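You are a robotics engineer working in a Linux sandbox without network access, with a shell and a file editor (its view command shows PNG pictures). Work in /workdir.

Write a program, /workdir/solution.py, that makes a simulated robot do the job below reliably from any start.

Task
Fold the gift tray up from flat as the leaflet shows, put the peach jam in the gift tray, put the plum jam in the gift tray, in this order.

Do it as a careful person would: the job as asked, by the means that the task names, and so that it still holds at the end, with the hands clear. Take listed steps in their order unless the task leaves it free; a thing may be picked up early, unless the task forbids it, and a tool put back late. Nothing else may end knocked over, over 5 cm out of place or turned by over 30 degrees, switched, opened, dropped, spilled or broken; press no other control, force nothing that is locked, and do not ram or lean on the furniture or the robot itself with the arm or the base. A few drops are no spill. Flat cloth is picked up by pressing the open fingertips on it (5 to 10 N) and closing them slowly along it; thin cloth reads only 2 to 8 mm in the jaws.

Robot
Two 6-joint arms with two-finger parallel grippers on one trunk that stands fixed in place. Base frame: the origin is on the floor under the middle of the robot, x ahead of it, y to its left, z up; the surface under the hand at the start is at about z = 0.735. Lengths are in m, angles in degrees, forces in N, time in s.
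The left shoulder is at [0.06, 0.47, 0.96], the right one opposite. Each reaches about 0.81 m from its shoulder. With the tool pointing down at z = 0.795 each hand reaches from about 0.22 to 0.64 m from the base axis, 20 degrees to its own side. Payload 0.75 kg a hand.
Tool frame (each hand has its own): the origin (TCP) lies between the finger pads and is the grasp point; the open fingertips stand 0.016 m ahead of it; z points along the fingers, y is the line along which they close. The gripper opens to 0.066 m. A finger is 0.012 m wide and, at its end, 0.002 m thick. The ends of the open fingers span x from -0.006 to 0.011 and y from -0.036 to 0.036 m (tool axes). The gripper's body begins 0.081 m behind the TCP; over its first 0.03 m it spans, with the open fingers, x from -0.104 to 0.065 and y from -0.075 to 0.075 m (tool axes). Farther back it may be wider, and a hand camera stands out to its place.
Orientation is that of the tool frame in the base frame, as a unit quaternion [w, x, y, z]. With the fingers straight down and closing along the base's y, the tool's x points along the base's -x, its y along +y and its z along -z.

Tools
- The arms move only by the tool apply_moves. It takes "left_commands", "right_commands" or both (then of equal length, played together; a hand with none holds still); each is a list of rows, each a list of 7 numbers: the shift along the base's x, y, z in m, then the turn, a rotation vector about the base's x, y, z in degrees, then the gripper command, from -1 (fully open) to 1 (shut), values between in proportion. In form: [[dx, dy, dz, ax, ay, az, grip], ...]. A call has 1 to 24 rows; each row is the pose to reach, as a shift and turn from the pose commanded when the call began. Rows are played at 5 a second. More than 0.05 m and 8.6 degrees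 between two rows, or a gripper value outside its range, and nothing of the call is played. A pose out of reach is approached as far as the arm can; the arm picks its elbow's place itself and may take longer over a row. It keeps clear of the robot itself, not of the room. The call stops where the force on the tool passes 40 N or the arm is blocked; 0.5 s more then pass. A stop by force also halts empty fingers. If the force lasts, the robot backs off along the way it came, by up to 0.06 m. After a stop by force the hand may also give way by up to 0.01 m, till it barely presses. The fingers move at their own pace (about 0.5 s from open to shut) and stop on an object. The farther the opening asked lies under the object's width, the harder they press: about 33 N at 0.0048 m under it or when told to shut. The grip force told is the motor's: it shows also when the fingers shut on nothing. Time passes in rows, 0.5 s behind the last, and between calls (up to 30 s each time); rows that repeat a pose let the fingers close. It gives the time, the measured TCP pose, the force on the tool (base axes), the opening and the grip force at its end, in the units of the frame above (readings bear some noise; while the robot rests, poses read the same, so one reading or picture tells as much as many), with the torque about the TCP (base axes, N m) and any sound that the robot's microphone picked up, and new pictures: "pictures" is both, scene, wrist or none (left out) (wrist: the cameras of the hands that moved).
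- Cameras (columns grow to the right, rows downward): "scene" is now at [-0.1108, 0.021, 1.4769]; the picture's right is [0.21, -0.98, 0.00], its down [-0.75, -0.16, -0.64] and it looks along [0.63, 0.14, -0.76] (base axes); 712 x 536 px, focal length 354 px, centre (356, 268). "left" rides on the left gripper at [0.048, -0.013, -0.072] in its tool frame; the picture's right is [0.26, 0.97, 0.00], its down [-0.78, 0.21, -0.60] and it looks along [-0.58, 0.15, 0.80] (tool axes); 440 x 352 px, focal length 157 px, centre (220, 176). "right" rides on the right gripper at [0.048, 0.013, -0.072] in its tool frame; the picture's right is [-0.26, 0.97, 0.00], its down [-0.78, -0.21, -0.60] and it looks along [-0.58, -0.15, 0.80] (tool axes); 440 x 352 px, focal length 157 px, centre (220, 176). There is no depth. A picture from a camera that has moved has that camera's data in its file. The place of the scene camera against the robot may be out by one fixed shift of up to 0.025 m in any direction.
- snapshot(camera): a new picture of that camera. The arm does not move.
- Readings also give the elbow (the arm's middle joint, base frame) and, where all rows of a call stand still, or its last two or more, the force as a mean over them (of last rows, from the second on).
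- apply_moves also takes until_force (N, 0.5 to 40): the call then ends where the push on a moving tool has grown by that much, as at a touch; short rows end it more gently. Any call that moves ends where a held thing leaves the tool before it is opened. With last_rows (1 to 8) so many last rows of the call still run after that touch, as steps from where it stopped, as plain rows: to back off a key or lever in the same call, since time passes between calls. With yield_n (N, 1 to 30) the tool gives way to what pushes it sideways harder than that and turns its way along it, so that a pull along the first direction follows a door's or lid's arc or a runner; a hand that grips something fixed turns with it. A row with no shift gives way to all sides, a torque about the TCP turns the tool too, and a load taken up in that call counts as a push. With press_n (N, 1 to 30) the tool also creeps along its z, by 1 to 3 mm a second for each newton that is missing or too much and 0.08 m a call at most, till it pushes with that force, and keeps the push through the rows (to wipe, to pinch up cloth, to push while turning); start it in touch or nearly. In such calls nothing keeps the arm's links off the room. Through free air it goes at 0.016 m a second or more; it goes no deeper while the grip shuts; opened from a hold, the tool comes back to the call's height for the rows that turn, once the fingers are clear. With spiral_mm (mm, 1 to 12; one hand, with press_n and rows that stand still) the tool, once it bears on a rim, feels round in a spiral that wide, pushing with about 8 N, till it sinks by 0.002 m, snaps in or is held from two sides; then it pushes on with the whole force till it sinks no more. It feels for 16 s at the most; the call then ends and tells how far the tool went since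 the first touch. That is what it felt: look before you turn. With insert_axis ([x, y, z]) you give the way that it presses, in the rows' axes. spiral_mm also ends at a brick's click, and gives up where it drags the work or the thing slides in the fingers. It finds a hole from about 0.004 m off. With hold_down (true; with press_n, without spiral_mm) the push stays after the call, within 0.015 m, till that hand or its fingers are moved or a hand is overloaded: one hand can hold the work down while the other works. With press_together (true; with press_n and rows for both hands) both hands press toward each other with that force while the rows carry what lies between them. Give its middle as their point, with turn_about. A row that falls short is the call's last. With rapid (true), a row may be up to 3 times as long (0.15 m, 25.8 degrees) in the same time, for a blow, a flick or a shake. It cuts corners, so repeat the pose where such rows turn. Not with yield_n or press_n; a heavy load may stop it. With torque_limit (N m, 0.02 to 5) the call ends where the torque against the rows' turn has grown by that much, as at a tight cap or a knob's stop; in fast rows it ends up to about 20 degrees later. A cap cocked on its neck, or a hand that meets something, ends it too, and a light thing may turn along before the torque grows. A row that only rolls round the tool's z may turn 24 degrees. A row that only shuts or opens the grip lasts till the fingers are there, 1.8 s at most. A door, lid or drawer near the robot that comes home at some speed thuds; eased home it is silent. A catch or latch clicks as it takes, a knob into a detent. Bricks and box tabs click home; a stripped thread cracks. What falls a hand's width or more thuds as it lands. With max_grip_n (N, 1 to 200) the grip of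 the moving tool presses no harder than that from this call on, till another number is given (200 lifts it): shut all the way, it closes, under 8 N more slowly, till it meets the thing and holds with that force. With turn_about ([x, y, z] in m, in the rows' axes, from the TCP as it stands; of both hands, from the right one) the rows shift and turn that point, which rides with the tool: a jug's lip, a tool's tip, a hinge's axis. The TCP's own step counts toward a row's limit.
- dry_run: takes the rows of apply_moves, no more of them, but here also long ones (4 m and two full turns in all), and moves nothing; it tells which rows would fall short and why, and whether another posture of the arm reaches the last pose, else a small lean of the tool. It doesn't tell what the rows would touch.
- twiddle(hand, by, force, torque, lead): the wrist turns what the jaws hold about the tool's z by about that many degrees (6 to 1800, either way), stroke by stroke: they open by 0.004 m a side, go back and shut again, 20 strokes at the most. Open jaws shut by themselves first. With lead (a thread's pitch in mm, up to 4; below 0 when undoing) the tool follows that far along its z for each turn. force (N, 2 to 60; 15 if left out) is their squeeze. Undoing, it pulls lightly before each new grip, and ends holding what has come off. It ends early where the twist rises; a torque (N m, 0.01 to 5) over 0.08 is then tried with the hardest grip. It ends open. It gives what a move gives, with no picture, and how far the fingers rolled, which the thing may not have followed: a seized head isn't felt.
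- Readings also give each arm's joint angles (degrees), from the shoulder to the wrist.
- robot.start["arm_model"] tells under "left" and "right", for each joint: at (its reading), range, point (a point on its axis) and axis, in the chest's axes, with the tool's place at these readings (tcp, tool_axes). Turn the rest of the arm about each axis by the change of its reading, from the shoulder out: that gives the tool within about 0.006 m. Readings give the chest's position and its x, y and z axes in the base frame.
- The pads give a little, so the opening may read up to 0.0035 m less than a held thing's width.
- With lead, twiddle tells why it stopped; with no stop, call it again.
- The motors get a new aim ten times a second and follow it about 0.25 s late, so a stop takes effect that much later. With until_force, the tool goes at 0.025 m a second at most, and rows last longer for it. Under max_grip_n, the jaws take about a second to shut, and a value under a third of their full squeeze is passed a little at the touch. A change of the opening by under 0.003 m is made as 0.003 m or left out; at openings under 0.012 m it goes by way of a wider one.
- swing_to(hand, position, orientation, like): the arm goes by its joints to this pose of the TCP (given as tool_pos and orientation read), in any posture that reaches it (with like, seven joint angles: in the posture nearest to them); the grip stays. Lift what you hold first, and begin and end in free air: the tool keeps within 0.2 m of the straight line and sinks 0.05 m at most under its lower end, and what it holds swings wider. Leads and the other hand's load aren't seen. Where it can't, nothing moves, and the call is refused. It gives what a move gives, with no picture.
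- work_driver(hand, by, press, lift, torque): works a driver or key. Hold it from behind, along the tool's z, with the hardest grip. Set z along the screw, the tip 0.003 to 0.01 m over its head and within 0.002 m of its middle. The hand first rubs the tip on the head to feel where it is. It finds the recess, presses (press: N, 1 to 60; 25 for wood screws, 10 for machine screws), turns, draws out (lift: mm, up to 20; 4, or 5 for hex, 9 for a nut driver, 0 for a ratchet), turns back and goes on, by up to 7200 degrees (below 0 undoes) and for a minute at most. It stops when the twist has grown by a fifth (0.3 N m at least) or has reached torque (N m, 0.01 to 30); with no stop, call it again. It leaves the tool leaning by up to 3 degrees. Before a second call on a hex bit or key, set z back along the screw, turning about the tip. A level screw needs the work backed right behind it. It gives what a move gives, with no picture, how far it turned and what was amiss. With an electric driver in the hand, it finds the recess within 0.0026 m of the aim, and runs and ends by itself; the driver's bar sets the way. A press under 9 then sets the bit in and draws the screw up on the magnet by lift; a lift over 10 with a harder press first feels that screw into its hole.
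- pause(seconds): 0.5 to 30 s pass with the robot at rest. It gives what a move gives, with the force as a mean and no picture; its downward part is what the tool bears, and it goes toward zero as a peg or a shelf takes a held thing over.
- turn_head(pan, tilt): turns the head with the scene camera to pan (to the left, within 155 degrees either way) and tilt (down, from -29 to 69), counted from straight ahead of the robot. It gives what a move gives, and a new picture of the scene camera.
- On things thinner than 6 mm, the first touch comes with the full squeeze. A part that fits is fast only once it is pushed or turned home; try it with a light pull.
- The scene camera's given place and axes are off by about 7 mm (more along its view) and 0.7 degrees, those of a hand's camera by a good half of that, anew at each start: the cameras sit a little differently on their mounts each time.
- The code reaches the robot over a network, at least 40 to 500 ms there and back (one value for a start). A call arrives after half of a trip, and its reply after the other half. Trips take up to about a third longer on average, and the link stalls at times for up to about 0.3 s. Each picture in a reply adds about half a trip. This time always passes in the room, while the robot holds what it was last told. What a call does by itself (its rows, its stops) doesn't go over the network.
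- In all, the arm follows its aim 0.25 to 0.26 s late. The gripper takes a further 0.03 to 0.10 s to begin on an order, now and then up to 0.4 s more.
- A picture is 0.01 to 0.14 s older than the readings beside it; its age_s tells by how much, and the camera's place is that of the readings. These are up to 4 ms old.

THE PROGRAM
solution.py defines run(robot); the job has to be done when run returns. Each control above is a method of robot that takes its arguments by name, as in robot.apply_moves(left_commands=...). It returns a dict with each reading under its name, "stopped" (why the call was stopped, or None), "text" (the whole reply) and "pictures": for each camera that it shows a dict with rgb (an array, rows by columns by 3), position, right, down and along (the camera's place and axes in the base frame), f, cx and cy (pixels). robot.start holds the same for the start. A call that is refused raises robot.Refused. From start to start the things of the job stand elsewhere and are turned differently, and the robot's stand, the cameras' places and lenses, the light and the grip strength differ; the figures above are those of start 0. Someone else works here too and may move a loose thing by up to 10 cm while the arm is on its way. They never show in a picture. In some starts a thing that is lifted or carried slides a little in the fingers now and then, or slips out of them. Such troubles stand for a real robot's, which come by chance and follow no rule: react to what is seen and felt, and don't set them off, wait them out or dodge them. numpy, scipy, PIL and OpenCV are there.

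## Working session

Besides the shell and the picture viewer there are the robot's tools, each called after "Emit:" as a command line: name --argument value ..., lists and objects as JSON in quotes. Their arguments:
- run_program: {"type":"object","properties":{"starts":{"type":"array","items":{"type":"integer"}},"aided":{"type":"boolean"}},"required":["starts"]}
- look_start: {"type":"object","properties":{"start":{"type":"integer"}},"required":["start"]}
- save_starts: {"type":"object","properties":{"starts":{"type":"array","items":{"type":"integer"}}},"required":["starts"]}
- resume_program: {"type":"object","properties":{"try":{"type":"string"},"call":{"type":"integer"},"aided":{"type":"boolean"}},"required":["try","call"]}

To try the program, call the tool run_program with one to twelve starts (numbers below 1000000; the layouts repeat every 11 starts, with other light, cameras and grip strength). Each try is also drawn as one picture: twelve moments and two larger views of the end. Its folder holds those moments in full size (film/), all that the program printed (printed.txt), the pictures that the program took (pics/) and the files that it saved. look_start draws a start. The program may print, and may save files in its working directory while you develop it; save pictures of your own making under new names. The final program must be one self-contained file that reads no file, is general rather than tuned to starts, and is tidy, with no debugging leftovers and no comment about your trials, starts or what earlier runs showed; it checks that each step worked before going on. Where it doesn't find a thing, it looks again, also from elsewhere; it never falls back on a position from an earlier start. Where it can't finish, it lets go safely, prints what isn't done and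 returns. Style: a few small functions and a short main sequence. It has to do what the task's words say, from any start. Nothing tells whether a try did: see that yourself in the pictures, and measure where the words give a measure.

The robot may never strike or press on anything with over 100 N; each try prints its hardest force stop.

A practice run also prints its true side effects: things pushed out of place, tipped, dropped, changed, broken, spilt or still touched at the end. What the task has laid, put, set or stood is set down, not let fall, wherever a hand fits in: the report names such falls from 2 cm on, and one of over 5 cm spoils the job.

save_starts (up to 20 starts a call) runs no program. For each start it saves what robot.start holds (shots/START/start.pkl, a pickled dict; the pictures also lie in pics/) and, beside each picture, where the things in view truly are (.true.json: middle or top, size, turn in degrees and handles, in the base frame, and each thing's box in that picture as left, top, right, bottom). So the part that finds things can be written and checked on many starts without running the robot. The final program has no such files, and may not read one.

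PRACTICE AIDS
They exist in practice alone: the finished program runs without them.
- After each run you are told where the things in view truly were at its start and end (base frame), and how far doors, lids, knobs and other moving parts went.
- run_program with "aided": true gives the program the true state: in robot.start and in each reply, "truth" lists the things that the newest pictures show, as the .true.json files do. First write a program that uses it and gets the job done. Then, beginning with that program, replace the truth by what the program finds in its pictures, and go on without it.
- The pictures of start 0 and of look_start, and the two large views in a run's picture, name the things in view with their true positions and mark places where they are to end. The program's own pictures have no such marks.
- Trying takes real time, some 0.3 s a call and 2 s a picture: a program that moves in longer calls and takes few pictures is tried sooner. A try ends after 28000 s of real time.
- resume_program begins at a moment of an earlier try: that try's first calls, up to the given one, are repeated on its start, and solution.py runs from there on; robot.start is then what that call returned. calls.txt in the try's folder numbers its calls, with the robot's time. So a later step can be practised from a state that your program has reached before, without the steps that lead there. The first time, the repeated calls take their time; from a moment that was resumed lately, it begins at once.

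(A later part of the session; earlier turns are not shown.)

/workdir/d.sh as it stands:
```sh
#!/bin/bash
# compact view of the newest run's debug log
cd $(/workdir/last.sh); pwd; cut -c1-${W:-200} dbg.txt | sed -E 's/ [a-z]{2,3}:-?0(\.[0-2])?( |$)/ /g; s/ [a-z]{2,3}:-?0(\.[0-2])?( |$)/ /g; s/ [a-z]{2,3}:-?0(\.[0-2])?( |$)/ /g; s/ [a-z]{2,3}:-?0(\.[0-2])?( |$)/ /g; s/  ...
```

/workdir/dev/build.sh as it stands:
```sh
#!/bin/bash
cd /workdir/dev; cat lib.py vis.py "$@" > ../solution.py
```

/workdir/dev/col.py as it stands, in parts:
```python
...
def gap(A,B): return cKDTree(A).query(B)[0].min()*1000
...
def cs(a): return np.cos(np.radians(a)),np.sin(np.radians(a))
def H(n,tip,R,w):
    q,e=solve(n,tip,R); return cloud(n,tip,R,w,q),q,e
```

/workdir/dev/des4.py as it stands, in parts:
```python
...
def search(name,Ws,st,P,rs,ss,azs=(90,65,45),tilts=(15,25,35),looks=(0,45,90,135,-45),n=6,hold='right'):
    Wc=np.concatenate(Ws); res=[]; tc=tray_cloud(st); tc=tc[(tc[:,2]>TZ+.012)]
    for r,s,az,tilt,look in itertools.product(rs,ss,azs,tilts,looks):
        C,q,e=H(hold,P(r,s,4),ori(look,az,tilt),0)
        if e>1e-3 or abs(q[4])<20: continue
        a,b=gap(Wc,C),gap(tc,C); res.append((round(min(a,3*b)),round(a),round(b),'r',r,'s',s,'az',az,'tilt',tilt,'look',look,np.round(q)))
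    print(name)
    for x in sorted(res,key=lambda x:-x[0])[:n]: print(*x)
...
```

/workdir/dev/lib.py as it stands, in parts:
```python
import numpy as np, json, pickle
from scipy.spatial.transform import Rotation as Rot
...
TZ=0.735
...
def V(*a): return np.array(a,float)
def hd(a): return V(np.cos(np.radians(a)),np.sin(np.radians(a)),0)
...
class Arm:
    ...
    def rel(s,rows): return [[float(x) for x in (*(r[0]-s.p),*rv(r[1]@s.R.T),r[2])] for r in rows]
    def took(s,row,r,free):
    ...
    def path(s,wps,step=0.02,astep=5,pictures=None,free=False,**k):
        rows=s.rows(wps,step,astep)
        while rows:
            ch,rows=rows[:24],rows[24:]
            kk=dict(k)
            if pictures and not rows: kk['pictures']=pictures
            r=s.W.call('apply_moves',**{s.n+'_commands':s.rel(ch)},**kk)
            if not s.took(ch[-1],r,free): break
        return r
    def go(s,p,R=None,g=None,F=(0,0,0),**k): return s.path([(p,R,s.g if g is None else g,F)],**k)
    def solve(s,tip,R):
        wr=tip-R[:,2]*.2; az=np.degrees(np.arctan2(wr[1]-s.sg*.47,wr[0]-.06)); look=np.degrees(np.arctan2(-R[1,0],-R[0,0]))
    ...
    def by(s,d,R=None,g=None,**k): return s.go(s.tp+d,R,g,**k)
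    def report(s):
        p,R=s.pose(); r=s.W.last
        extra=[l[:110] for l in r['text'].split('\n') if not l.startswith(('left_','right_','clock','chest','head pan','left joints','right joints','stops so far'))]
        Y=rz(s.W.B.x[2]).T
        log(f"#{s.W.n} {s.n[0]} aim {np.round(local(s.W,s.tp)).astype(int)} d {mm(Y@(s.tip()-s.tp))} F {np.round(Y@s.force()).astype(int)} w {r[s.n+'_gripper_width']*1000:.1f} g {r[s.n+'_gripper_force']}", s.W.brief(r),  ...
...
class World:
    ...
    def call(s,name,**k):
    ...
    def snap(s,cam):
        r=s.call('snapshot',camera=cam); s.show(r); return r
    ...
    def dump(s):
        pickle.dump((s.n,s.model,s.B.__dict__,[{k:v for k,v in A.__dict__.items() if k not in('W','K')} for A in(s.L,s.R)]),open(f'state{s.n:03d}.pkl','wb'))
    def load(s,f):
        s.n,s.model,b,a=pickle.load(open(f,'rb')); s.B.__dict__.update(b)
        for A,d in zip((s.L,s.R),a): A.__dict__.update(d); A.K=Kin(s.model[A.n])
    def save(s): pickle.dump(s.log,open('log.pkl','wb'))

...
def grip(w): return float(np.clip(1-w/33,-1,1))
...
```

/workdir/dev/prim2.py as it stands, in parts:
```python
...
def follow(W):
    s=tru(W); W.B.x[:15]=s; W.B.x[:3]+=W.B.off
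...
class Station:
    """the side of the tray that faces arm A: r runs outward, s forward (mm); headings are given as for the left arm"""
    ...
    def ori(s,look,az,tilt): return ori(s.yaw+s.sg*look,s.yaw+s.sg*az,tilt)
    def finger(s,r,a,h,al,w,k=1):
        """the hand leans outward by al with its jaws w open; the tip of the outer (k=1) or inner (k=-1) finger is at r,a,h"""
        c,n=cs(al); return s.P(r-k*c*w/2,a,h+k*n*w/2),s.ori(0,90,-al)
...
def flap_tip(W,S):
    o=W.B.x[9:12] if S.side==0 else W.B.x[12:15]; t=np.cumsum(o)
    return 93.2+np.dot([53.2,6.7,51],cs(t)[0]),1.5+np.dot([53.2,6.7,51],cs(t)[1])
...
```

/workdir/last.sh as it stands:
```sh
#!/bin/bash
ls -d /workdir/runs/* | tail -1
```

```bash
cd /workdir/dev; cat prim.py prim2.py
```

```text
NAMES=['back wall','front wall','right back ear','right front ear','left back ear','left front ear','right outer wall','right wall top','right inner wall','left outer wall','left wall top','left inner wall']
FLIP=[1,0,5,4,3,2,9,10,11,6,7,8]
def true_state(W):
    c,yaw=frame(W); a=np.array([W.truth.get('gift tray '+n,{}).get('now',0) for n in NAMES])
    if abs(wrap(yaw-W.B.x[2]))>90: a=a[FLIP]; yaw+=180
    return np.r_[c[:2],W.B.x[2]+wrap(yaw-W.B.x[2]),a]
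def peek(W,*cams):
    """dev: pictures, truth as prior, then the fit"""
    rs=[W.call('snapshot',camera=c) for c in cams]; r=dict(pictures={c:q['pictures'][c] for c,q in zip(cams,rs)})
    W.B.x[:15]=true_state(W); W.B.loosen(slice(0,15),np.r_[.002,.002,1,[1]*12])
    return look(W,*cams,r=r)
def side(W,az):
    """mm coordinates (outward, along, up) of the tray's side that faces az degrees from its long axis"""
    return TF(W.B.x[:2],W.B.x[2]+az),W.B.x[2]+az

def cs(a): return np.cos(np.radians(a)),np.sin(np.radians(a))
def lean(W,pitch): return rot(hd(W.B.x[2]+90),pitch)
def hold(W,u,v,N=18):
    L=W.L; tip=T(W,u,v,5.5); az=np.degrees(np.arctan2(tip[1]-.47,tip[0]-.06)); o=ori(az+140,az,25)
    if L.F[2]<0: L.path([(L.tp,None,1),(L.tp+V(0,0,.015),None,1)])
    L.path([(tip+V(0,0,.015),o,1)],free=True); L.go(tip,o,F=(0,0,-N))
def lift(W,az,o,hinge,L,s=0,top=55,G=6):
    R=W.R; P,az=side(W,az); e=hd(az); y=o[:,1]*np.sign(o[:,1]@e)
    f=lambda r,h:(P(r,s,h+5*abs(o[2,0]))-y*.033,o)
    R.go(*f(hinge+L+5,20),g=-1,free=True)
    R.go(*f(hinge+L+5,2),F=(0,0,-5))
    R.go(*f(hinge+L+5,2),g=1,F=(0,0,-5),max_grip_n=G); W.snap('right')
    wp=[(*f(hinge+5+L*cs(t)[0],2+L*cs(t)[1]),1,-4*e) for t in np.linspace(3,top,22)]
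    R.path(wp,step=0.01); W.snap('right')
    R.path([(R.tp+V(0,0,.01)+e*.005,None,-1),(R.tp+V(0,0,.035)+e*.02,None,-1)],max_grip_n=200)
def push(W,az,o,hinge,L,s,t0,t1,w=20):
    R=W.R; P,az=side(W,az); e=hd(az); g=grip(w); y=o[:,1]*np.sign(o[:,1]@e)
    f=lambda r,h:(P(r,s,h)-y*w/2000,o,g)
    c,n=cs(t0); r0=hinge+L*c+10; h0=max(L*n-16,6)
    R.path([f(r0,75),f(r0,h0)],free=True)
    wp=[]
    for t in np.arange(t0,t1+.1,(t1-t0)/16):
        c,n=cs(t)
        if t<82: wp.append(f(hinge+L*c+1.5*n-2,np.clip(L*n-14,h0,36)))
        else: wp.append(f(hinge+(34.5*c+1.5)/n,36))
    R.path(wp); W.snap('right')
    R.path([f(hinge+12,36),f(hinge+12,75)])

def wall_ori(W,sv,tilt=-8): yaw=W.B.x[2]; return lean(W,14+6*sv)@ori(yaw,yaw+90*sv,tilt)
def tru(W):
    W.truth.update({t['name']:t for t in W.last.get('truth') or []}); return true_state(W)
def follow(W):
    s=tru(W); W.B.x[:15]=s; W.B.x[:3]+=W.B.off
def calib(W,*cams):
    peek(W,*cams); W.B.off=W.B.x[:3]-tru(W)[:3]
def azim(A,p): return np.degrees(np.arctan2(p[1]-A.sg*.47,p[0]-.06))
def pin_ori(A,p,tilt=None):
    az=azim(A,p); d=np.hypot(p[1]-A.sg*.47,p[0]-.06)
    return ori(az,az,np.clip((d-.47)*200,0,35) if tilt is None else tilt)
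def other(W,A): return W.R if A is W.L else W.L
def resync(W):
    for A in(W.L,W.R):
        p,R=A.tip(),A.pose()[1]; A.swing(p,R)
def shove(W,x1,slack=9):
    x0=W.B.x[:3].copy(); L,R=W.L,W.R; sg=1 if x1[2]>x0[2] else -1; mid=(x0+x1)/2; x2=x1+V(0,0,5*sg)
    k=np.sign(TF(mid[:2],mid[2])(142,-sg*54,0)[1]-mid[1])
    def at(x,h,gap,F=0):
        ps=[TF(x[:2],x[2])(j*(142+gap),-j*sg*(54+gap),h) for j in (k,-k)]
        return [(p,pin_ori(A,p),1,(0,0,-F)) for A,p in zip((L,R),ps)]
    both(W,*zip(at(x0,90,16),at(x0,20,16),at(x0,2,16)))
    n=int(max(abs(x1[2]-x0[2])/2,np.linalg.norm(x1[:2]-x0[:2])/.006))+2
    both(W,*zip(*[at(x,2,slack) for x in np.linspace(x0,x2,n)[1:]]),press_n=2)
    both(W,*zip(at(x2,15,14),at(x2,90,16))); resync(W)
    W.B.x[:3]=x1
class Station:
    """the side of the tray that faces arm A: r runs outward, s forward (mm); headings are given as for the left arm"""
    def __init__(s,W,A):
        x=W.B.x; s.sg=A.sg; s.c=V(x[0],x[1],TZ); s.yaw=wrap(x[2],90); s.e=hd(s.yaw+90*s.sg); s.f=hd(s.yaw)
        q=int(round(wrap(s.yaw+90*s.sg-x[2])/90))%4; s.side=q
    def P(s,r,a,h): return s.c+(r*s.e+a*s.f+V(0,0,h))/1000
    def ori(s,look,az,tilt): return ori(s.yaw+s.sg*look,s.yaw+s.sg*az,tilt)
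    def finger(s,r,a,h,al,w,k=1):
        """the hand leans outward by al with its jaws w open; the tip of the outer (k=1) or inner (k=-1) finger is at r,a,h"""
        c,n=cs(al); return s.P(r-k*c*w/2,a,h+k*n*w/2),s.ori(0,90,-al)
def holder(W,A,r,a,look=-70,tilt=22,N=27,az=90):
    S=Station(W,A); H=other(W,A); o=S.ori(look,az,tilt); tip=S.P(r,a,4.5)
    if H.F[2]<0: H.path([(H.tp,None,1,V(0,0,0),'soft'),(H.tp+V(0,0,.015),None,1),(tip+V(0,0,.012),o,1)])
    else: H.path([(tip+V(0,0,.085),o,1),(tip+V(0,0,.015),o,1)],free=True)
    H.path([(tip,o,1)]+[(tip,o,1,V(0,0,-f),'soft') for f in(0,N,N)])
def unhold(W,H): H.path([(H.tp,None,None,V(0,0,0),'soft'),(H.tp+V(0,0,.085),None,None)])
def width(W,A): return W.last[A.n+'_gripper_width']*1000
def lift(W,A,hinge,Ln,a=0,al=12,G=10,top=55,w=60):
    S=Station(W,A); h0=2*cs(al)[1]; r0=hinge+Ln+6; Fin=1.5*G
    A.path([(*S.finger(r0,a,max(35,A.tp[2]*1000-TZ*1000-20),al,w),grip(w)),(*S.finger(r0,a,25,al,w),grip(w))],free=True,max_grip_n=200)
    A.go(*S.finger(r0,a,10,al,w),free=True)
    A.path([S.finger(r0,a,h0,al,w),(*S.finger(r0,a,h0,al,w),grip(w),V(0,0,-6),'soft')],step=.008)
    A.path([(A.tp,None,1,A.F,'soft')],max_grip_n=4); w=width(W,A)
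    A.path([(*S.finger(hinge+Ln,a,h0,al,w),1,V(0,0,-6)-Fin*S.e,'soft')]*2,max_grip_n=G)
    at=lambda t:(*S.finger(hinge+Ln*cs(t)[0],a,h0+Ln*cs(t)[1],al,w),1,-Fin*S.e)
    for ts in (np.linspace(3,22,10),np.linspace(22,26,10),np.linspace(26,32,10),np.linspace(32,top,10),[top]*12):
        A.path([at(t) for t in ts])
        if width(W,A)<2: break
    ok=width(W,A)>2
    A.path([(A.tp+S.e*.004,None,-1),(A.tp+S.e*.02,None,-1),(A.tp+S.e*.04+V(0,0,.01),None,-1)],max_grip_n=200)
    return ok
def trim(A,n=2,gain=.9):
    aim=A.tp.copy()
    for k in range(n): A.path([(A.tp+gain*(aim-A.tip()),None,None,A.F)]*6); log('      trim',mm(A.tip()-aim))
def overfold(W,A,t0,t1=143,a=25,al=38,r=42,hinge=56.5,Ln=53.5,dwell=6):
    S=Station(W,A); f=lambda r,h:(*S.finger(r,a,h,al,0),1)
    def at(t): c,n=cs(t); return f(hinge+r*c+4*n,1.5+r*n-4*c)
    c,n=cs(t0); h0=max(4,min(Ln*n-16,r*n))
    A.path([f(hinge+Ln*c+22,Ln*n+32),f(hinge+Ln*c+22,Ln*n+12),f(hinge+Ln*c+14,h0)],free=True)
    A.path([at(t) for t in np.linspace(t0+15,t1,int((t1-t0)/6)+1)],step=.012)
    W.call('pause',seconds=dwell); A.report()
    A.path([at(t) for t in np.linspace(t1,70,8)]+[f(hinge+45,50),f(hinge+45,80)],step=.012)
def carry(W,A,c1,turn,side,look):
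    """side: heading from the tray's middle to the wall that is gripped"""
    x=W.B.x; c0=V(x[0],x[1],TZ); side=x[2]+90+wrap(side-x[2]-90,180)*0+180*round(wrap(side-x[2]-90)/180); look=side+90*round(wrap(look-side)/90)
    def at(t,h,g): return (c0+(V(*c1,TZ)-c0)*t**3+V(.02*np.sin(np.pi*t),0,0)+hd(side+turn*t)*.058+V(0,0,h/1000),ori(look+turn*t),g)
    A.path([at(0,85,grip(36)),at(0,25,grip(36))],free=True); A.path([at(0,25,1)],max_grip_n=25)
    A.path([at(0,40,1)]+[at(t,40,1) for t in np.linspace(0,1,int(abs(turn)/7)+2)]+[at(1,25,1)],astep=8)
    A.path([at(1,25,grip(30))],max_grip_n=200); A.path([at(1,90,grip(30))]); x[:3]=*c1,x[2]+turn
def prop(W,A,r=-10,N=20,tilt=22):
    S=Station(W,A); H=other(W,A); o=S.ori(-90,90,tilt); tip=S.P(r,0,4.5)
    H.path([(tip+V(0,0,.085),o,grip(40)),(tip+V(0,0,.015),o,grip(40))],free=True)
    H.path([(tip+V(0,0,.008),o,-1)]*3+[(tip,o,-1)]+[(tip,o,-1,V(0,0,-f),'soft') for f in(0,N,N)])
def ear(W,A,s,t1=140,al=20,rho=40,h=25,dwell=4):
    S=Station(W,A)
    def at(t,off=7,h=h):
        c,n=cs(t); return (*S.finger(90+rho*c+off*n,s*(56.5-rho*n+off*c),h,al,0),1)
    A.path([at(0,22,75),at(0,22)],free=True)
    for ts in np.linspace(0,t1,16).reshape(-1,2): A.path([at(t) for t in ts])
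    W.call('pause',seconds=dwell); A.report()
    A.path([at(t) for t in np.linspace(t1,75,5)]+[at(65),at(65,7,75)])
def wall(W,A):
    holder(W,A,-15,-15)
    for k in range(4):
        follow(W); S=Station(W,A); i=3 if S.side==1 else 4
        if W.B.x[i]>20: break
        lift(W,A,56.5,53.5,-15,**(dict(al=12,G=10) if W.B.x[i]<3 else dict(al=20,G=8)))
    else: raise RuntimeError('wall')
    overfold(W,A,W.B.x[i]); unhold(W,other(W,A)); follow(W)
def flap_tip(W,S):
    o=W.B.x[9:12] if S.side==0 else W.B.x[12:15]; t=np.cumsum(o)
    return 93.2+np.dot([53.2,6.7,51],cs(t)[0]),1.5+np.dot([53.2,6.7,51],cs(t)[1])
def roll(W,A,split=1):
    S=Station(W,A); f=lambda r,h,al,w:(*S.finger(r,0,h,al,w,-1),grip(w))
    r,h=flap_tip(W,S); t0=np.degrees(np.arctan2(h,r-93))
    A.path([f(r+22,h+15,35,0),f(r+14,h-20,35,0)],free=True)
    wp=[f(93+90*cs(t)[0]+3,90*cs(t)[1],35,0) for t in np.linspace(t0+5,90,8)]
    A.path(wp)
    wp=[]
    for t in np.arange(100,256,10):
        c,n=cs(t); r,h=90+38*c+2.5*n,55+38*n-2.5*c; al=np.interp(t,[90,180,255],[35,25,0]); back=np.interp(t,[90,140,175],[105,110,95.5])
        wp.append(f(r,h,al,(back-r)/cs(al)[0]))
    for i in range(0,len(wp),split): A.path(wp[i:i+split],step=.012)
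    for G in(8,16,30): A.path([(*S.finger(89.5,0,19,0,0),1)]*3,max_grip_n=G)
    A.path([(A.tp,None,grip(40))],max_grip_n=200); A.by(V(0,0,.065))
```

```bash
cd /workdir; cat dev/e26.py dev/e27.py dev/e28.py; cat dev/col.py; ./d.sh; ls runs/042_start0 runs/042_start0/film; cat mont.py
```

```text
def run(robot):
    W=World(robot); L,R=W.L,W.R; B=W.B
    W.load('/workdir/runs/039_start0/state088.pkl'); follow(W)
    prop(W,L); ear(W,L,-1); ear(W,L,1); W.snap('scene'); W.dump()
def run(robot):
    W=World(robot); L,R=W.L,W.R; B=W.B
    W.load('/workdir/runs/040_start0/state113.pkl'); follow(W); W.quiet=False
    for k in range(2):
        lift(W,L,93.2,110.8,0,al=12+8*k,G=5,top=65); follow(W)
        if B.x[9]>20: break
    W.snap('scene'); W.dump(); roll(W,L); W.snap('scene'); W.snap('left'); W.dump()
def run(robot):
    W=World(robot); L,R=W.L,W.R; B=W.B
    W.load('/workdir/runs/041_start0/state130.pkl'); follow(W); A=L
    S=Station(W,A); f=lambda r,h,al=28,w=60:(*S.finger(r,0,h,al,w),grip(w))
    A.path([f(212,25),f(212,4)],free=True); A.path([f(198,4)])
    for t in np.arange(8,96,8):
        rho=np.interp(t,[0,30,90],[105,92,75]); c,n=cs(t)
        A.path([f(93+rho*c,rho*n,np.interp(t,[30,90],[28,20]),66)],step=.01)
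    W.call('pause',seconds=4); A.report(); W.snap('scene')
    A.path([f(120,80,20,66),f(150,90,20,66),f(150,130,20,66)]);  W.snap('scene'); W.dump()
exec(open('/workdir/dev/lib.py').read()); exec(open('/workdir/dev/vis.py').read())
from scipy.spatial import cKDTree
def box(x,y,z,st=7):
    g=[np.linspace(a,b,max(2,int(np.ceil((b-a)/st))+1)) for a,b in(x,y,z)]
    P=np.stack(np.meshgrid(*g,indexing='ij'),-1).reshape(-1,3)
    return P[np.any((P==[x[0],y[0],z[0]])|(P==[x[1],y[1],z[1]]),1)]
def body(side):
    s=1 if side=='left' else -1
    rail=box((-27,27),(-75,75),(-112,-81)); rail[:,0]*=1-0.4*np.abs(rail[:,1])/75
    return np.r_[rail,box((-27,27),(-27,27),(-160,-112)),box((-22,22),(-35,35),(-225,-160)),box((-104,-58),(-23,23),(-128,-85)),box((-58,-27),(-15,15),(-128,-100)),box((25,60),(-s*13-10,-s*13+10),(-90,-62))]/1000
def fingers(w,upto=16):
    P=[]
    for z in np.arange(-81,upto+.1,6):
        t=(16-z)/97
        for s in(1,-1):
            for x in np.linspace(-2-18*t,8+14*t,4):
                for y in np.linspace(w/2,w/2+2+40*t,4): P.append((x,s*y,z))
    return np.array(P)/1000
BODY={n:body(n) for n in('left','right')}
KIN={n:Kin(MODEL[n]) for n in MODEL}
def solve(n,tip,R):
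    K=KIN[n]; p=tip-R@TIP; az=np.degrees(np.arctan2(p[1]-K.pt[0][1],p[0]-.06)); sg=-1 if n=='left' else 1
    look=np.degrees(np.arctan2(-R[1,0],-R[0,0]))
    best=None
    for q6 in (wrap(sg*az*1.0-look*(1 if n=='right' else -1)),):
        q,e=K.ik(p,R,[sg*az,50,70,0,70,q6])
        best=(q,e)
    return best
def cloud(n,tip,R,w,q):
    p=tip-R@TIP; P=np.r_[BODY[n],fingers(w)]@R.T+p
    K=KIN[n]; wr=p-R[:,2]*.2
    Rq=rot(K.ax[0],q[0]-K.at[0]); el=K.pt[1]+Rq@rot(K.ax[1],q[1]-K.at[1])@(K.pt[2]-K.pt[1])
    d=(el-wr)/np.linalg.norm(el-wr); a=np.cross(d,[0,0,1]); a/=np.linalg.norm(a); b=np.cross(d,a)
    F=[wr+d*t+.032*(a*np.cos(f)+b*np.sin(f)) for t in np.arange(-.02,.3,.012) for f in np.arange(0,6.28,.5)]
    return np.r_[P,F]
def gap(A,B): return cKDTree(A).query(B)[0].min()*1000
def tray_cloud(st):
    P=[]
    for o,a,b,n,shape in panels(st)[1:]:
        for p,q in zip(shape,np.roll(shape,-1,0)):
            for t in np.linspace(0,1,int(np.linalg.norm(q-p)/5)+2): xy=p+t*(q-p); P.append(o+(xy[0]*a+xy[1]*b)/1000)
    return np.array(P)
def cs(a): return np.cos(np.radians(a)),np.sin(np.radians(a))
def H(n,tip,R,w):
    q,e=solve(n,tip,R); return cloud(n,tip,R,w,q),q,e
/workdir/runs/042_start0
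#131 l aim [186 0 18] d [-1.4 -2.2 1.5] F [8 7 5] w 60.0 g 0.1 | [335 -108] 91 bw:77.8 fw:74.1 rbe:79 rfe:79.1 riw:3 rwt:9.6
#132 l aim [172 0 18] d [0.5 0. 0.5] F [9 8 4] w 60.0 g 0.1 | [335 -108] 91 bw:77.8 fw:74.1 rbe:79 rfe:79.1 riw:3 rwt:9.6
#133 l aim [164 0 30] d [1. -0.5 0.2] F [2 1 -8] w 66.0 g 0.1 | [335 -108] 91 bw:77.8 fw:74.1 rbe:79 rfe:79.1 riw:6.6 row:1.6 rwt:14.2
#134 l aim [158 0 42] d [1.2 -1.4 -1.2] F [2 1 -8] w 66.0 g 0.1 | [335 -108] 91 bw:77.8 fw:74.1 rbe:79 rfe:79.1 riw:8.9 row:5.6 rwt:18.2
#135 l aim [150 0 54] d [1. -1.6 0.] F [2 0 -8] w 66.0 g 0.6 | [335 -108] 91 bw:77.8 fw:74.1 rbe:79 rfe:79.1 riw:11.8 row:10.1 rwt:22.9
#136 l aim [141 0 64] d [0.9 -1.6 -0.6] F [2 2 -8] w 66.0 g 0.4 | [335 -108] 91 bw:77.8 fw:74.1 rbe:79 rfe:79.1 riw:14.7 row:13.9 rwt:27.9
#137 l aim [132 0 72] d [3. -1.9 -1.4] F [12 8 2] w 66.0 g 0.8 | [335 -108] 91 bw:77.8 fw:74.1 rbe:79 rfe:79.1 riw:15.7 row:18.7 rwt:30.3
#138 l aim [121 0 79] d [3.7 -2.2 -1.3] F [13 7 3] w 66.0 g 0.4 | [335 -108] 91 bw:77.8 fw:74.1 rbe:79 rfe:79.1 riw:17.3 row:24.4 rwt:33.9
#139 l aim [110 0 84] d [3.3 -2. -1.] F [14 7 2] w 66.0 g 0.2 | [335 -108] 91 bw:77.8 fw:74.1 rbe:79 rfe:79.1 riw:17.6 row:29.8 rwt:40.9
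#140 l aim [99 0 87] d [3. -2.4 -1.] F [14 8 2] w 66.0 g 0.3 | [335 -108] 91 bw:77.8 fw:74.1 rbe:79 rfe:79.1 riw:17.6 row:34.8 rwt:48.6
#141 l aim [87 0 89] d [2.5 -2.4 0.] F [14 7 2] w 66.0 g 0.2 | [335 -108] 91 bw:77.8 fw:74.1 rbe:79 rfe:79.1 riw:17.6 row:41.5 rwt:53.4
#142 l aim [76 0 89] d [2.1 -2.3 -0.1] F [15 9 2] w 66.0 g 0.0 | [335 -108] 91 bw:77.8 fw:74.1 rbe:79 rfe:79.1 riw:17.6 row:47.2 rwt:59.5
#143 l aim [65 0 87] d [1.8 -2.5 -1.1] F [14 8 3] w 66.0 g 0.2 | [335 -108] 91 bw:77.8 fw:74.1 rbe:79 rfe:79.1 riw:17.6 row:52.8 rwt:66.3
#144 l aim [65 0 87] d [0.8 -2.4 -0.8] F [11 6 2] w 66.0 g 0.3 | [335 -108] 91 bw:77.8 fw:74.1 rbe:79 rfe:79.1 riw:16.6 row:53.6 rwt:67.1
 TRUTH | [335 -108] 91 bw:77.8 fw:74.1 rbe:79 rfe:79.1 riw:16.6 row:53.6 rwt:67.1
#146 l aim [119 0 141] d [-0.4 -0.6 -0.5] F [0 1 -7] w 66.0 g 0.1 | [335 -108] 91 bw:77.8 fw:74.1 rbe:79 rfe:79.1 riw:6.1 row:27.2 rwt:37
 TRUTH | [335 -108] 91 bw:77.8 fw:74.1 rbe:79 rfe:79.1 riw:6.1 row:27.2 rwt:37
147 305.5 s snapshot
runs/042_start0:
calls.txt
dbg.txt
film
film.png
log.pkl
p145_scene.png
p147_scene.png
pics
printed.txt
solution.py
state147.pkl

runs/042_start0/film:
00_249s.png
01_262s.png
02_262s.png
03_277s.png
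04_284s.png
05_284s.png
06_303s.png
07_303s.png
08_303s.png
09_306s.png
10_306s.png
11_306s.png
import sys
from PIL import Image, ImageDraw
# usage: mont.py out cols scale rot180 files...
out=sys.argv[1]; cols=int(sys.argv[2]); s=float(sys.argv[3]); rot=int(sys.argv[4]); fs=sys.argv[5:]
ims=[Image.open(f).convert('RGB') for f in fs]
ims=[i.rotate(180) if rot and i.size[0]==440 else i for i in ims]
ims=[i.resize((int(i.size[0]*s),int(i.size[1]*s)),Image.LANCZOS) for i in ims]
w=max(i.size[0] for i in ims); h=max(i.size[1] for i in ims)
M=Image.new('RGB',(w*cols,h*((len(ims)+cols-1)//cols)))
for k,i in enumerate(ims):
    ImageDraw.Draw(i).text((3,3),fs[k].split('/')[-1],fill=(255,255,0))
    M.paste(i,((k%cols)*w,(k//cols)*h))
M.save(out)
```

View /workdir/start0/pics/000_scene.png

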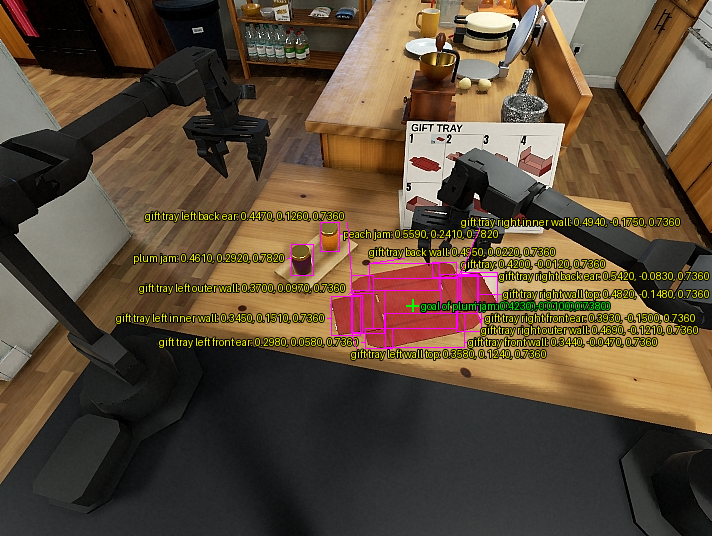

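```bash
cd /workdir; mkdir -p /tmp/v; python3 - <<'E'
from PIL import Image
a=Image.open('runs/042_start0/p145_scene.png').crop((300,150,640,420)).resize((680,540),Image.LANCZOS)
b=Image.open('runs/042_start0/p147_scene.png').crop((300,150,640,420)).resize((680,540),Image.LANCZOS)
M=Image.new('RGB',(1360,540)); M.paste(a,(0,0)); M.paste(b,(680,0)); M.save('/tmp/v/a.png')
E
cat dev/des6.py dev/des4.py
```

```text
__name__='x'
exec(open('/workdir/dev/des3.py').read())
c=(.422,-.056); P=frameP(c,1)
Wc=worker(P,20,22,30,38,0)
for r in (-5,-15):
  for look in (-70,-90,-45):
    C,q,e=H('right',P(r,-15,4),ori(look,90,22),0); t=cKDTree(Wc); d,i=t.query(C); k=d.argmin(); print(r,look,d.min()*1000,(C[k]-V(*c,TZ))*1000)
__name__='x'
exec(open('/workdir/dev/des3.py').read())
def search(name,Ws,st,P,rs,ss,azs=(90,65,45),tilts=(15,25,35),looks=(0,45,90,135,-45),n=6,hold='right'):
    Wc=np.concatenate(Ws); res=[]; tc=tray_cloud(st); tc=tc[(tc[:,2]>TZ+.012)]
    for r,s,az,tilt,look in itertools.product(rs,ss,azs,tilts,looks):
        C,q,e=H(hold,P(r,s,4),ori(look,az,tilt),0)
        if e>1e-3 or abs(q[4])<20: continue
        a,b=gap(Wc,C),gap(tc,C); res.append((round(min(a,3*b)),round(a),round(b),'r',r,'s',s,'az',az,'tilt',tilt,'look',look,np.round(q)))
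    print(name)
    for x in sorted(res,key=lambda x:-x[0])[:n]: print(*x)
c=(.42,-.02); P=frameP(c,1)
st=np.zeros(15); st[:2]=c; st[4]=38
search('lift',[worker(P,115,0,0,14,52),worker(P,85,0,46,14,24)],st,P,(-25,-40),(0,-15))
st[4]=87
search('push',[worker(P,56.5+42*cs(t)[0],45,42*cs(t)[1]+2,25,w) for t,w in ((60,50),(100,24),(120,24),(143,24))],st,P,(0,-15),(-45,-60),azs=(65,45,20))
c=(.40,-.14); P=frameP(c,1); st=np.zeros(15); st[:3]=*c,90; st[3:5]=86
search('flap',[worker(P,209,0,0,14,52),worker(P,180,0,46,14,24)],st,P,(125,110,70),(0,))
```

View /tmp/v/a.png

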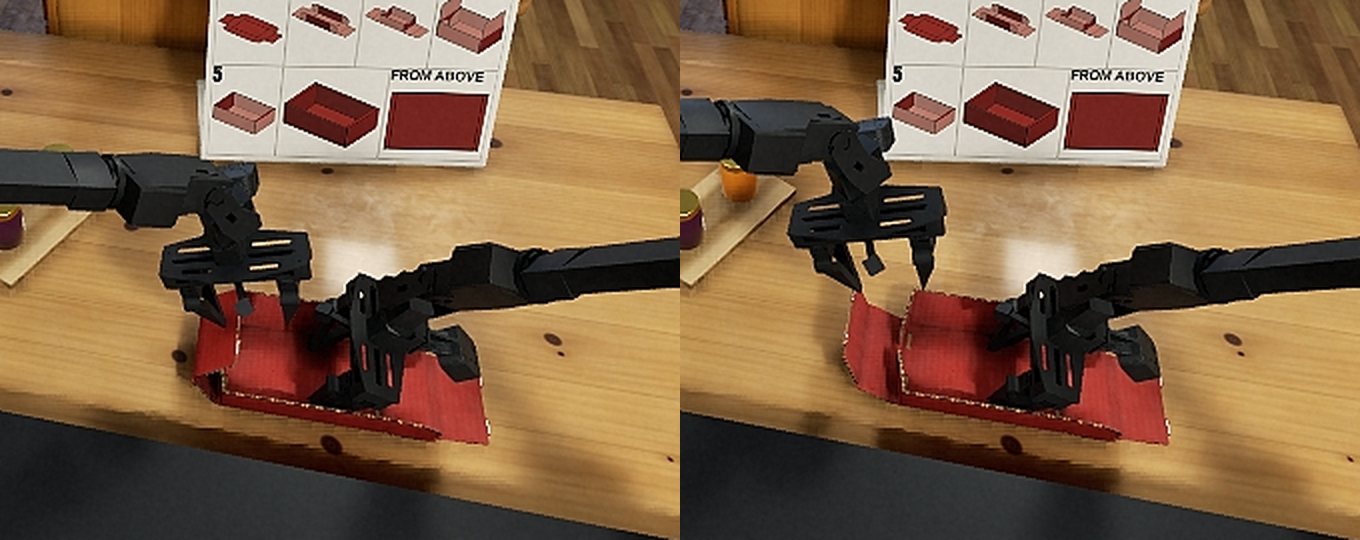

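```bash
cd /workdir/dev; cat des3.py | head -14; cat > des7.py <<'E'
__name__='x'
exec(open('/workdir/dev/col.py').read())
c=V(.335,-.108,TZ); e=hd(90); f=hd(0)
P=lambda r,a,h:c+(r*e+a*f+V(0,0,h))/1000
def fing(r,a,h,al,w,k):
    cc,n=cs(al); return P(r-k*cc*w/2,a,h+k*n*w/2),ori(0,90,-al)
for hr,tilt in((-10,22),(-25,22),(-25,15),(-40,15)):
    C,q,er=H('right',P(hr,0,4.5),ori(-90,90,tilt),66); out=[]
    for t in (120,150,180,210,235,255,268):
        cc,n=cs(t); r,h=90+38*cc+2.5*n,55+38*n-2.5*cc; al=np.interp(t,[90,180,255],[35,25,0]); back=np.interp(t,[90,140,175],[105,105,95.5]); w=(back-r)/cs(al)[0]
        Wc,q2,e2=H('left',*fing(r,0,h,al,w,-1),w); out.append((t,round(gap(Wc,C)),round(e2,4)))
    print(hr,tilt,er,out)
E
python3 des7.py
```

```text
exec(open('/workdir/dev/col.py').read())
import itertools
def frameP(c,sg):
    return lambda r,s,h:V(c[0]+s/1000,c[1]+sg*r/1000,TZ+h/1000)
def solve(n,tip,R):
    K=KIN[n]; p=tip-R@TIP; wr=p-R[:,2]*.2; az=np.degrees(np.arctan2(wr[1]-K.pt[0][1],wr[0]-.06)); sg=-1 if n=='left' else 1
    look=np.degrees(np.arctan2(-R[1,0],-R[0,0]))
    return K.ik(p,R,[sg*az,40,80,0,60,wrap(sg*(az-look))])
def worker(P,r,s,h,al,w,n='left'):
    sg=1 if n=='left' else -1
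    o=ori(0,90*sg,-al); y=o[:,1]*np.sign(o[1,1]*sg)
    return H(n,P(r,s,h)-y*w/2000,o,w)[0]
if __name__=='__main__':
    c=(.42,-.03); P=frameP(c,1)
-10 22 3.4051094976326004e-07 [(120, 58, np.float64(0.0)), (150, 45, np.float64(0.0)), (180, 38, np.float64(0.0)), (210, 32, np.float64(0.0)), (235, 15, np.float64(0.0)), (255, 6, np.float64(0.0)), (268, 8, np.float64(0.0))]
-25 22 2.746832174666003e-06 [(120, 73, np.float64(0.0)), (150, 60, np.float64(0.0)), (180, 53, np.float64(0.0)), (210, 46, np.float64(0.0)), (235, 29, np.float64(0.0)), (255, 19, np.float64(0.0)), (268, 22, np.float64(0.0))]
-25 15 2.691053481015544e-06 [(120, 62, np.float64(0.0)), (150, 48, np.float64(0.0)), (180, 42, np.float64(0.0)), (210, 35, np.float64(0.0)), (235, 17, np.float64(0.0)), (255, 7, np.float64(0.0)), (268, 11, np.float64(0.0))]
-40 15 3.194260526764174e-06 [(120, 77, np.float64(0.0)), (150, 63, np.float64(0.0)), (180, 57, np.float64(0.0)), (210, 47, np.float64(0.0)), (235, 31, np.float64(0.0)), (255, 22, np.float64(0.0)), (268, 25, np.float64(0.0))]
```

```bash
cd /workdir/dev; python3 - <<'E'
s=open('prim2.py').read()
s=s[:s.index('def roll(')]+'''def stand(W,A,dwell=4):
    S=Station(W,A); f=lambda r,h,al=30,w=0:(*S.finger(r,0,h,al,w,-1),grip(w))
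    r,h=flap_tip(W,S); t0=W.B.x[9 if S.side==0 else 12]
    def at(t,rho=44): c,n=cs(t); return f(93+rho*c+4*n,1.5+rho*n-4*c)
    A.path([f(r+25,h+15),f(max(r+10,165),12),at(t0-3)],free=True)
    for ts in np.linspace(t0+5,93,9).reshape(-1,3): A.path([at(t) for t in ts])
    W.call('pause',seconds=dwell); A.report()
def roll(W,A,split=1):
    S=Station(W,A); f=lambda r,h,al,w:(*S.finger(r,0,h,al,w,-1),grip(w))
    wp=[f(95,56,33,0),f(90,66,35,0),f(80,72,35,25),f(70,72,35,42)]
    for t in np.arange(150,256,10):
        c,n=cs(t); rho=np.interp(t,[140,190],[28,38]); r,h=90+rho*c+2.5*n,55+rho*n-2.5*c; al=np.interp(t,[140,180,255],[35,28,8]); back=np.interp(t,[140,175],[102,95.5])
        wp.append(f(r,h,al,(back-r)/cs(al)[0]))
    for i in range(0,len(wp),split): A.path(wp[i:i+split],step=.012)
    W.dump()
    for G in(8,16,30): A.path([(*S.finger(89.5,0,19,6,0),1)]*3,max_grip_n=G)
    A.path([(A.tp,None,grip(40))],max_grip_n=200); A.by(V(0,0,.065))
'''
open('prim2.py','w').write(s)
E
cat > e29.py <<'E'
def run(robot):
    W=World(robot); L,R=W.L,W.R; B=W.B
    W.load('/workdir/runs/042_start0/state147.pkl'); follow(W); W.quiet=False
    stand(W,L); W.dump(); roll(W,L); W.snap('scene'); W.snap('left'); W.dump()
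E
./build.sh prim.py prim2.py e29.py
```

```text
(no output)
```

Emit:
resume_program --try "042_start0" --call 147 --aided true

```text
start 0: the program crashed; ended at 328 s after 17 calls; force stops 0; side effects: gift tray is still touched; gift tray right side is still touched; gift tray right inner is still touched; picture: runs/043_start0/film.png
truly, at the start (base frame, m): gift tray middle [0.42, -0.012, 0.736], turned -66.0 degrees; peach jam middle [0.559, 0.241, 0.782], turned 71.0 degrees; gift tray inside top [0.423, -0.01, 0.738], turned -66.0 degrees; plum jam middle [0.461, 0.292, 0.782], turned 51.0 degrees; gift tray front wall middle [0.344, -0.047, 0.736], turned to -0.0 degrees (shut 90.0, open 0.0); gift tray right front ear middle [0.393, -0.15, 0.736], turned to -0.0 degrees (shut 90.0, open 0.0); gift tray left front ear middle [0.298, 0.058, 0.736], turned to -0.0 degrees (shut 90.0, open 0.0); gift tray right outer wall middle [0.469, -0.121, 0.736], turned to 0.0 degrees (shut 90.0, open 0.0); gift tray left outer wall middle [0.37, 0.097, 0.736], turned to 0.0 degrees (shut 90.0, open 0.0); gift tray right wall top middle [0.482, -0.148, 0.736], turned to -0.0 degrees (shut 90.0, open 0.0); gift tray back wall middle [0.495, 0.022, 0.736], turned to -0.0 degrees (shut 90.0, open 0.0); gift tray left wall top middle [0.358, 0.124, 0.736], turned to -0.0 degrees (shut 90.0, open 0.0); gift tray right inner wall middle [0.494, -0.175, 0.736], turned to -0.0 degrees (shut 90.0, open 0.0); gift tray right back ear middle [0.542, -0.083, 0.736], turned to -0.0 degrees (shut 90.0, open 0.0); gift tray left back ear middle [0.447, 0.126, 0.736], turned to 0.0 degrees (shut 90.0, open 0.0); gift tray left inner wall middle [0.345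, 0.151, 0.736], turned to -0.0 degrees (shut 90.0, open 0.0)
truly, at the end (base frame, m): gift tray middle [0.336, -0.108, 0.736], turned 91.0 degrees; peach jam middle [0.559, 0.241, 0.782], turned 71.0 degrees; gift tray inside top [0.332, -0.108, 0.738], turned 91.0 degrees; plum jam middle [0.461, 0.292, 0.782], turned 51.0 degrees; gift tray right wall top middle [0.334, -0.02, 0.792], turned to 44.8 degrees (shut 90.0, open 0.0); gift tray right inner wall middle [0.335, -0.045, 0.78], turned to 73.5 degrees (shut 90.0, open 0.0); gift tray right outer wall middle [0.334, -0.016, 0.763], turned to 93.2 degrees (shut 90.0, open 0.0); gift tray right front ear middle [0.374, -0.022, 0.767], turned to 102.0 degrees (shut 90.0, open 0.0); gift tray right back ear middle [0.295, -0.024, 0.767], turned to 103.2 degrees (shut 90.0, open 0.0); gift tray back wall middle [0.273, -0.108, 0.762], turned to 76.3 degrees (shut 90.0, open 0.0); gift tray front wall middle [0.399, -0.107, 0.762], turned to 75.1 degrees (shut 90.0, open 0.0); gift tray left outer wall middle [0.337, -0.228, 0.737], turned to 0.4 degrees (shut 90.0, open 0.0); gift tray left back ear middle [0.274, -0.223, 0.761], turned to -0.8 degrees (shut 90.0, open 0.0); gift tray left front ear middle [0.401, -0.221, 0.761], turned to -1.0 degrees (shut 90.0, open 0.0); gift tray left wall top middle [0.338, -0.257, 0.737], turned to -0.1 degrees (shut 90.0, open 0.0); gift tray left inner wall middle [0.338, -0.287, 0.737], turned to 0.0 degrees (shut 90.0, open 0.0)
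truly, parts that move: gift tray front wall turns from 90 (shut) to 0 (open) degrees: -0 at the start, -0 to 75.6 on the way, 75.1 at the end; gift tray right front ear turns from 90 (shut) to 0 (open) degrees: -0 at the start, -0 to 108.9 on the way, 102 at the end; gift tray left front ear turns from 90 (shut) to 0 (open) degrees: -0 at the start, -1 to -0 on the way, -1 at the end; gift tray right outer wall turns from 90 (shut) to 0 (open) degrees: 0 at the start, 0 to 94.6 on the way, 93.2 at the end; gift tray left outer wall turns from 90 (shut) to 0 (open) degrees: 0 at the start, 0 to 0.4 on the way, 0.4 at the end; gift tray right wall top turns from 90 (shut) to 0 (open) degrees: -0 at the start, -0 to 67.1 on the way, 44.8 at the end; gift tray back wall turns from 90 (shut) to 0 (open) degrees: -0 at the start, -0 to 77.8 on the way, 76.3 at the end; gift tray left wall top turns from 90 (shut) to 0 (open) degrees: -0 at the start, -0.1 to -0 on the way, -0.1 at the end
Traceback (most recent call last):
  File "solution.py", line 563, in run
    stand(W,L); W.dump(); roll(W,L); W.snap('scene'); W.snap('left'); W.dump()
                          ~~~~^^^^^
  File "solution.py", line 556, in roll
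    for i in range(0,len(wp),split): A.path(wp[i:i+split],step=.012)
                                     ~~~~~~^^^^^^^^^^^^^^^^^^^^^^^^^
  File "solution.py", line 105, in path
    if not s.took(ch[-1],r,free): break
           ~~~~~~^^^^^^^^^^^^^^^
  File "solution.py", line 92, in took
    s.report(); raise RuntimeError('stopped')
                ^^^^^^^^^^^^^^^^^^^^^^^^^^^^^
RuntimeError: stopped
```

```bash
cd /workdir; ./d.sh
```

```text
/workdir/runs/043_start0
#148 l aim [135 0 16] d [2.5 -0.8 0.5] F [15 10 7] w 0.0 g 26.1 | [335 -107] 91 bw:77.8 fw:74.1 rbe:79 rfe:79.1 riw:6.4 row:34.7 rwt:45.1
#149 l aim [126 0 31] d [0.5 -0.1 -0.8] F [3 1 -8] w 0.0 g 26.1 | [335 -107] 91 bw:77.8 fw:74.1 rbe:79 rfe:79.1 riw:6.2 row:51.8 rwt:38.6
#150 l aim [112 0 42] d [1. -0.5 -0.7] F [13 8 3] w 0.0 g 25.4 | [335 -107] 91 bw:76.7 fw:73.9 rbe:83.2 rfe:82.2 riw:6.1 row:69.3 rwt:36.9
#151 l aim [95 0 46] d [1.8 -1. -1.6] F [11 8 4] w 0.0 g 25.8 | [335 -107] 91 bw:76.6 fw:73.9 rbe:89.1 rfe:89.8 riw:6.1 row:88.6 rwt:36.8
#152 l aim [95 0 46] d [0.4 -1. -1.8] F [10 6 2] w 0.0 g 25.4 | [335 -107] 91 bw:76.6 fw:73.9 rbe:92.1 rfe:93.1 riw:6.1 row:90.3 rwt:35.9
#153 l aim [95 0 56] d [3.2 0.8 -3.4] F [-10 -8 -6] w 0.0 g 25.7 | [335 -107] 91 bw:76.6 fw:73.9 rbe:88.7 rfe:88.6 riw:6 row:87.2 rwt:35.7
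#154 l aim [90 0 66] d [2.3 -0.5 -1.8] F [-8 -8 -6] w 0.0 g 26.1 | [335 -107] 91 bw:76.6 fw:73.9 rbe:88.2 rfe:88 riw:6 row:85.7 rwt:35.7
#155 l aim [90 0 65] d [0.7 -1. 2.] F [-4 -3 1] w 24.8 g 0.0 | [335 -107] 91 bw:76.6 fw:73.9 rbe:88.7 rfe:88.6 riw:6 row:87.3 rwt:39.9
#156 l aim [87 0 60] d [-1.1 -1. 0.6] F [9 6 6] w 42.0 g 0.0 | [335 -107] 91 bw:76.6 fw:73.9 rbe:88.7 rfe:90.1 riw:9.7 row:87.3 rwt:53.1
#157 l aim [83 0 61] d [0.1 -1.1 -0.8] F [11 8 4] w 41.6 g 0.2 | [335 -107] 91 bw:76.6 fw:73.9 rbe:93.7 rfe:95.5 riw:10.1 row:89.7 rwt:53.5
#158 l aim [80 0 57] d [0. -0.8 0.4] F [12 9 4] w 44.8 g 0.0 | [335 -107] 91 bw:76.9 fw:74.1 rbe:98.4 rfe:100 riw:12.1 row:91.9 rwt:55.5
#159 l aim [77 0 52] d [0.1 -1.3 0.6] F [13 8 4] w 44.8 g 0.1 | [335 -107] 91 bw:77.1 fw:74.8 rbe:103 rfe:105 riw:15.8 row:93 rwt:60.6
#160 l aim [75 0 46] d [-0.4 -1.9 1.8] F [12 8 5] w 47.6 g 0.0 | [336 -107] 91 bw:77.2 fw:75.2 rbe:106 rfe:107 riw:20 row:93.7 rwt:63.5
#161 l aim [74 0 41] d [-1.7 -2.2 4.2] F [13 7 7] w 47.6 g 0.1 | [336 -107] 91 bw:77.1 fw:75.6 rbe:110 rfe:109 riw:28.8 row:94.6 rwt:61.5
#162 l aim [74 0 36] d [-2.5 -2.2 6.2] F [13 8 8] w 44.8 g 0.4 | [336 -107] 91 bw:77 fw:75.6 rbe:111 rfe:108 riw:42.5 row:94.6 rwt:57
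#163 l aim [76 0 31] d [-3. -2.5 9.1] F [16 10 12] w 42.4 g 2.0 | [336 -107] 91 bw:76.7 fw:75.3 rbe:108 rfe:105 riw:53.6 row:94 rwt:52.7
#164 l aim [77 0 27] d [-2.1 -2.5 11.] F [3 2 3] w 36.4 g 4.4 | [336 -108] 91 bw:76.3 fw:75.1 rbe:103 rfe:102 riw:73.5 row:93.3 rwt:44.7 stopped in row 1 (left hand): the held thing left the tool; 
164 327.9 s apply_moves
           ~~~~~~^^^^^^^^^^^^^^^
  File "solution.py", line 92, in took
    s.report(); raise RuntimeError('stopped')
                ^^^^^^^^^^^^^^^^^^^^^^^^^^^^^
RuntimeError: stopped
```

```bash
cd /workdir; ls runs/043_start0 runs/043_start0/film; python3 -c "
from PIL import Image
i=Image.open('runs/043_start0/film.png'); print(i.size); w,h=i.size; i.crop((0,int(h*.55),w,h)).save('/tmp/v/a.png')"
```

```text
runs/043_start0:
calls.txt
dbg.txt
film
film.png
pics
printed.txt
solution.py
state152.pkl

runs/043_start0/film:
00_284s.png
01_284s.png
02_303s.png
03_303s.png
04_303s.png
05_306s.png
06_306s.png
07_322s.png
08_322s.png
09_322s.png
10_328s.png
11_328s.png
(1280, 1000)
```

View /tmp/v/a.png

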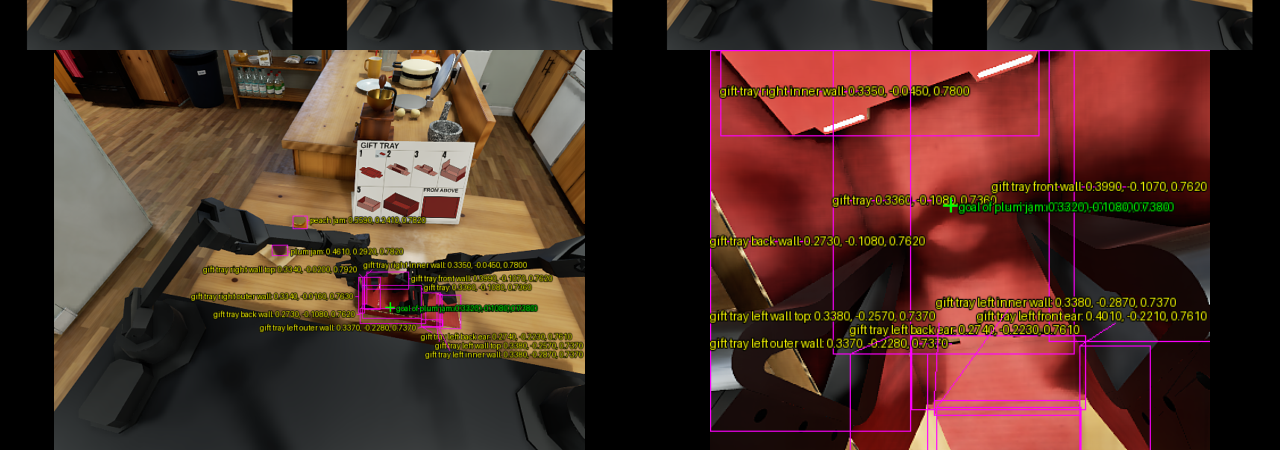

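```bash
cd /workdir/dev; python3 - <<'E'
s=open('lib.py').read()
s=s.replace("""            r=s.W.call('apply_moves',**{s.n+'_commands':s.rel(ch)},**kk)
            if not s.took(ch[-1],r,free): break
""","""            r=s.W.call('apply_moves',**{s.n+'_commands':s.rel(ch)},**kk)
            if r['stopped'] and 'left the tool' in r['text']:
                n=int(re.search(r'stopped in row (\\d+)',r['text'])[1]); rows=ch[n:]+rows; ch=ch[:n]; r['stopped']=None
            if not s.took(ch[-1],r,free): break
""").replace("import numpy as np, json, pickle","import numpy as np, json, pickle, re")
open('lib.py','w').write(s)
E
cat > e29.py <<'E'
def run(robot):
    W=World(robot); L,R=W.L,W.R; B=W.B
    W.load('/workdir/runs/043_start0/state152.pkl'); follow(W); W.quiet=False
    roll(W,L); W.snap('scene'); W.snap('left'); W.snap('right'); W.dump()
E
./build.sh prim.py prim2.py e29.py
```

```text
(no output)
```

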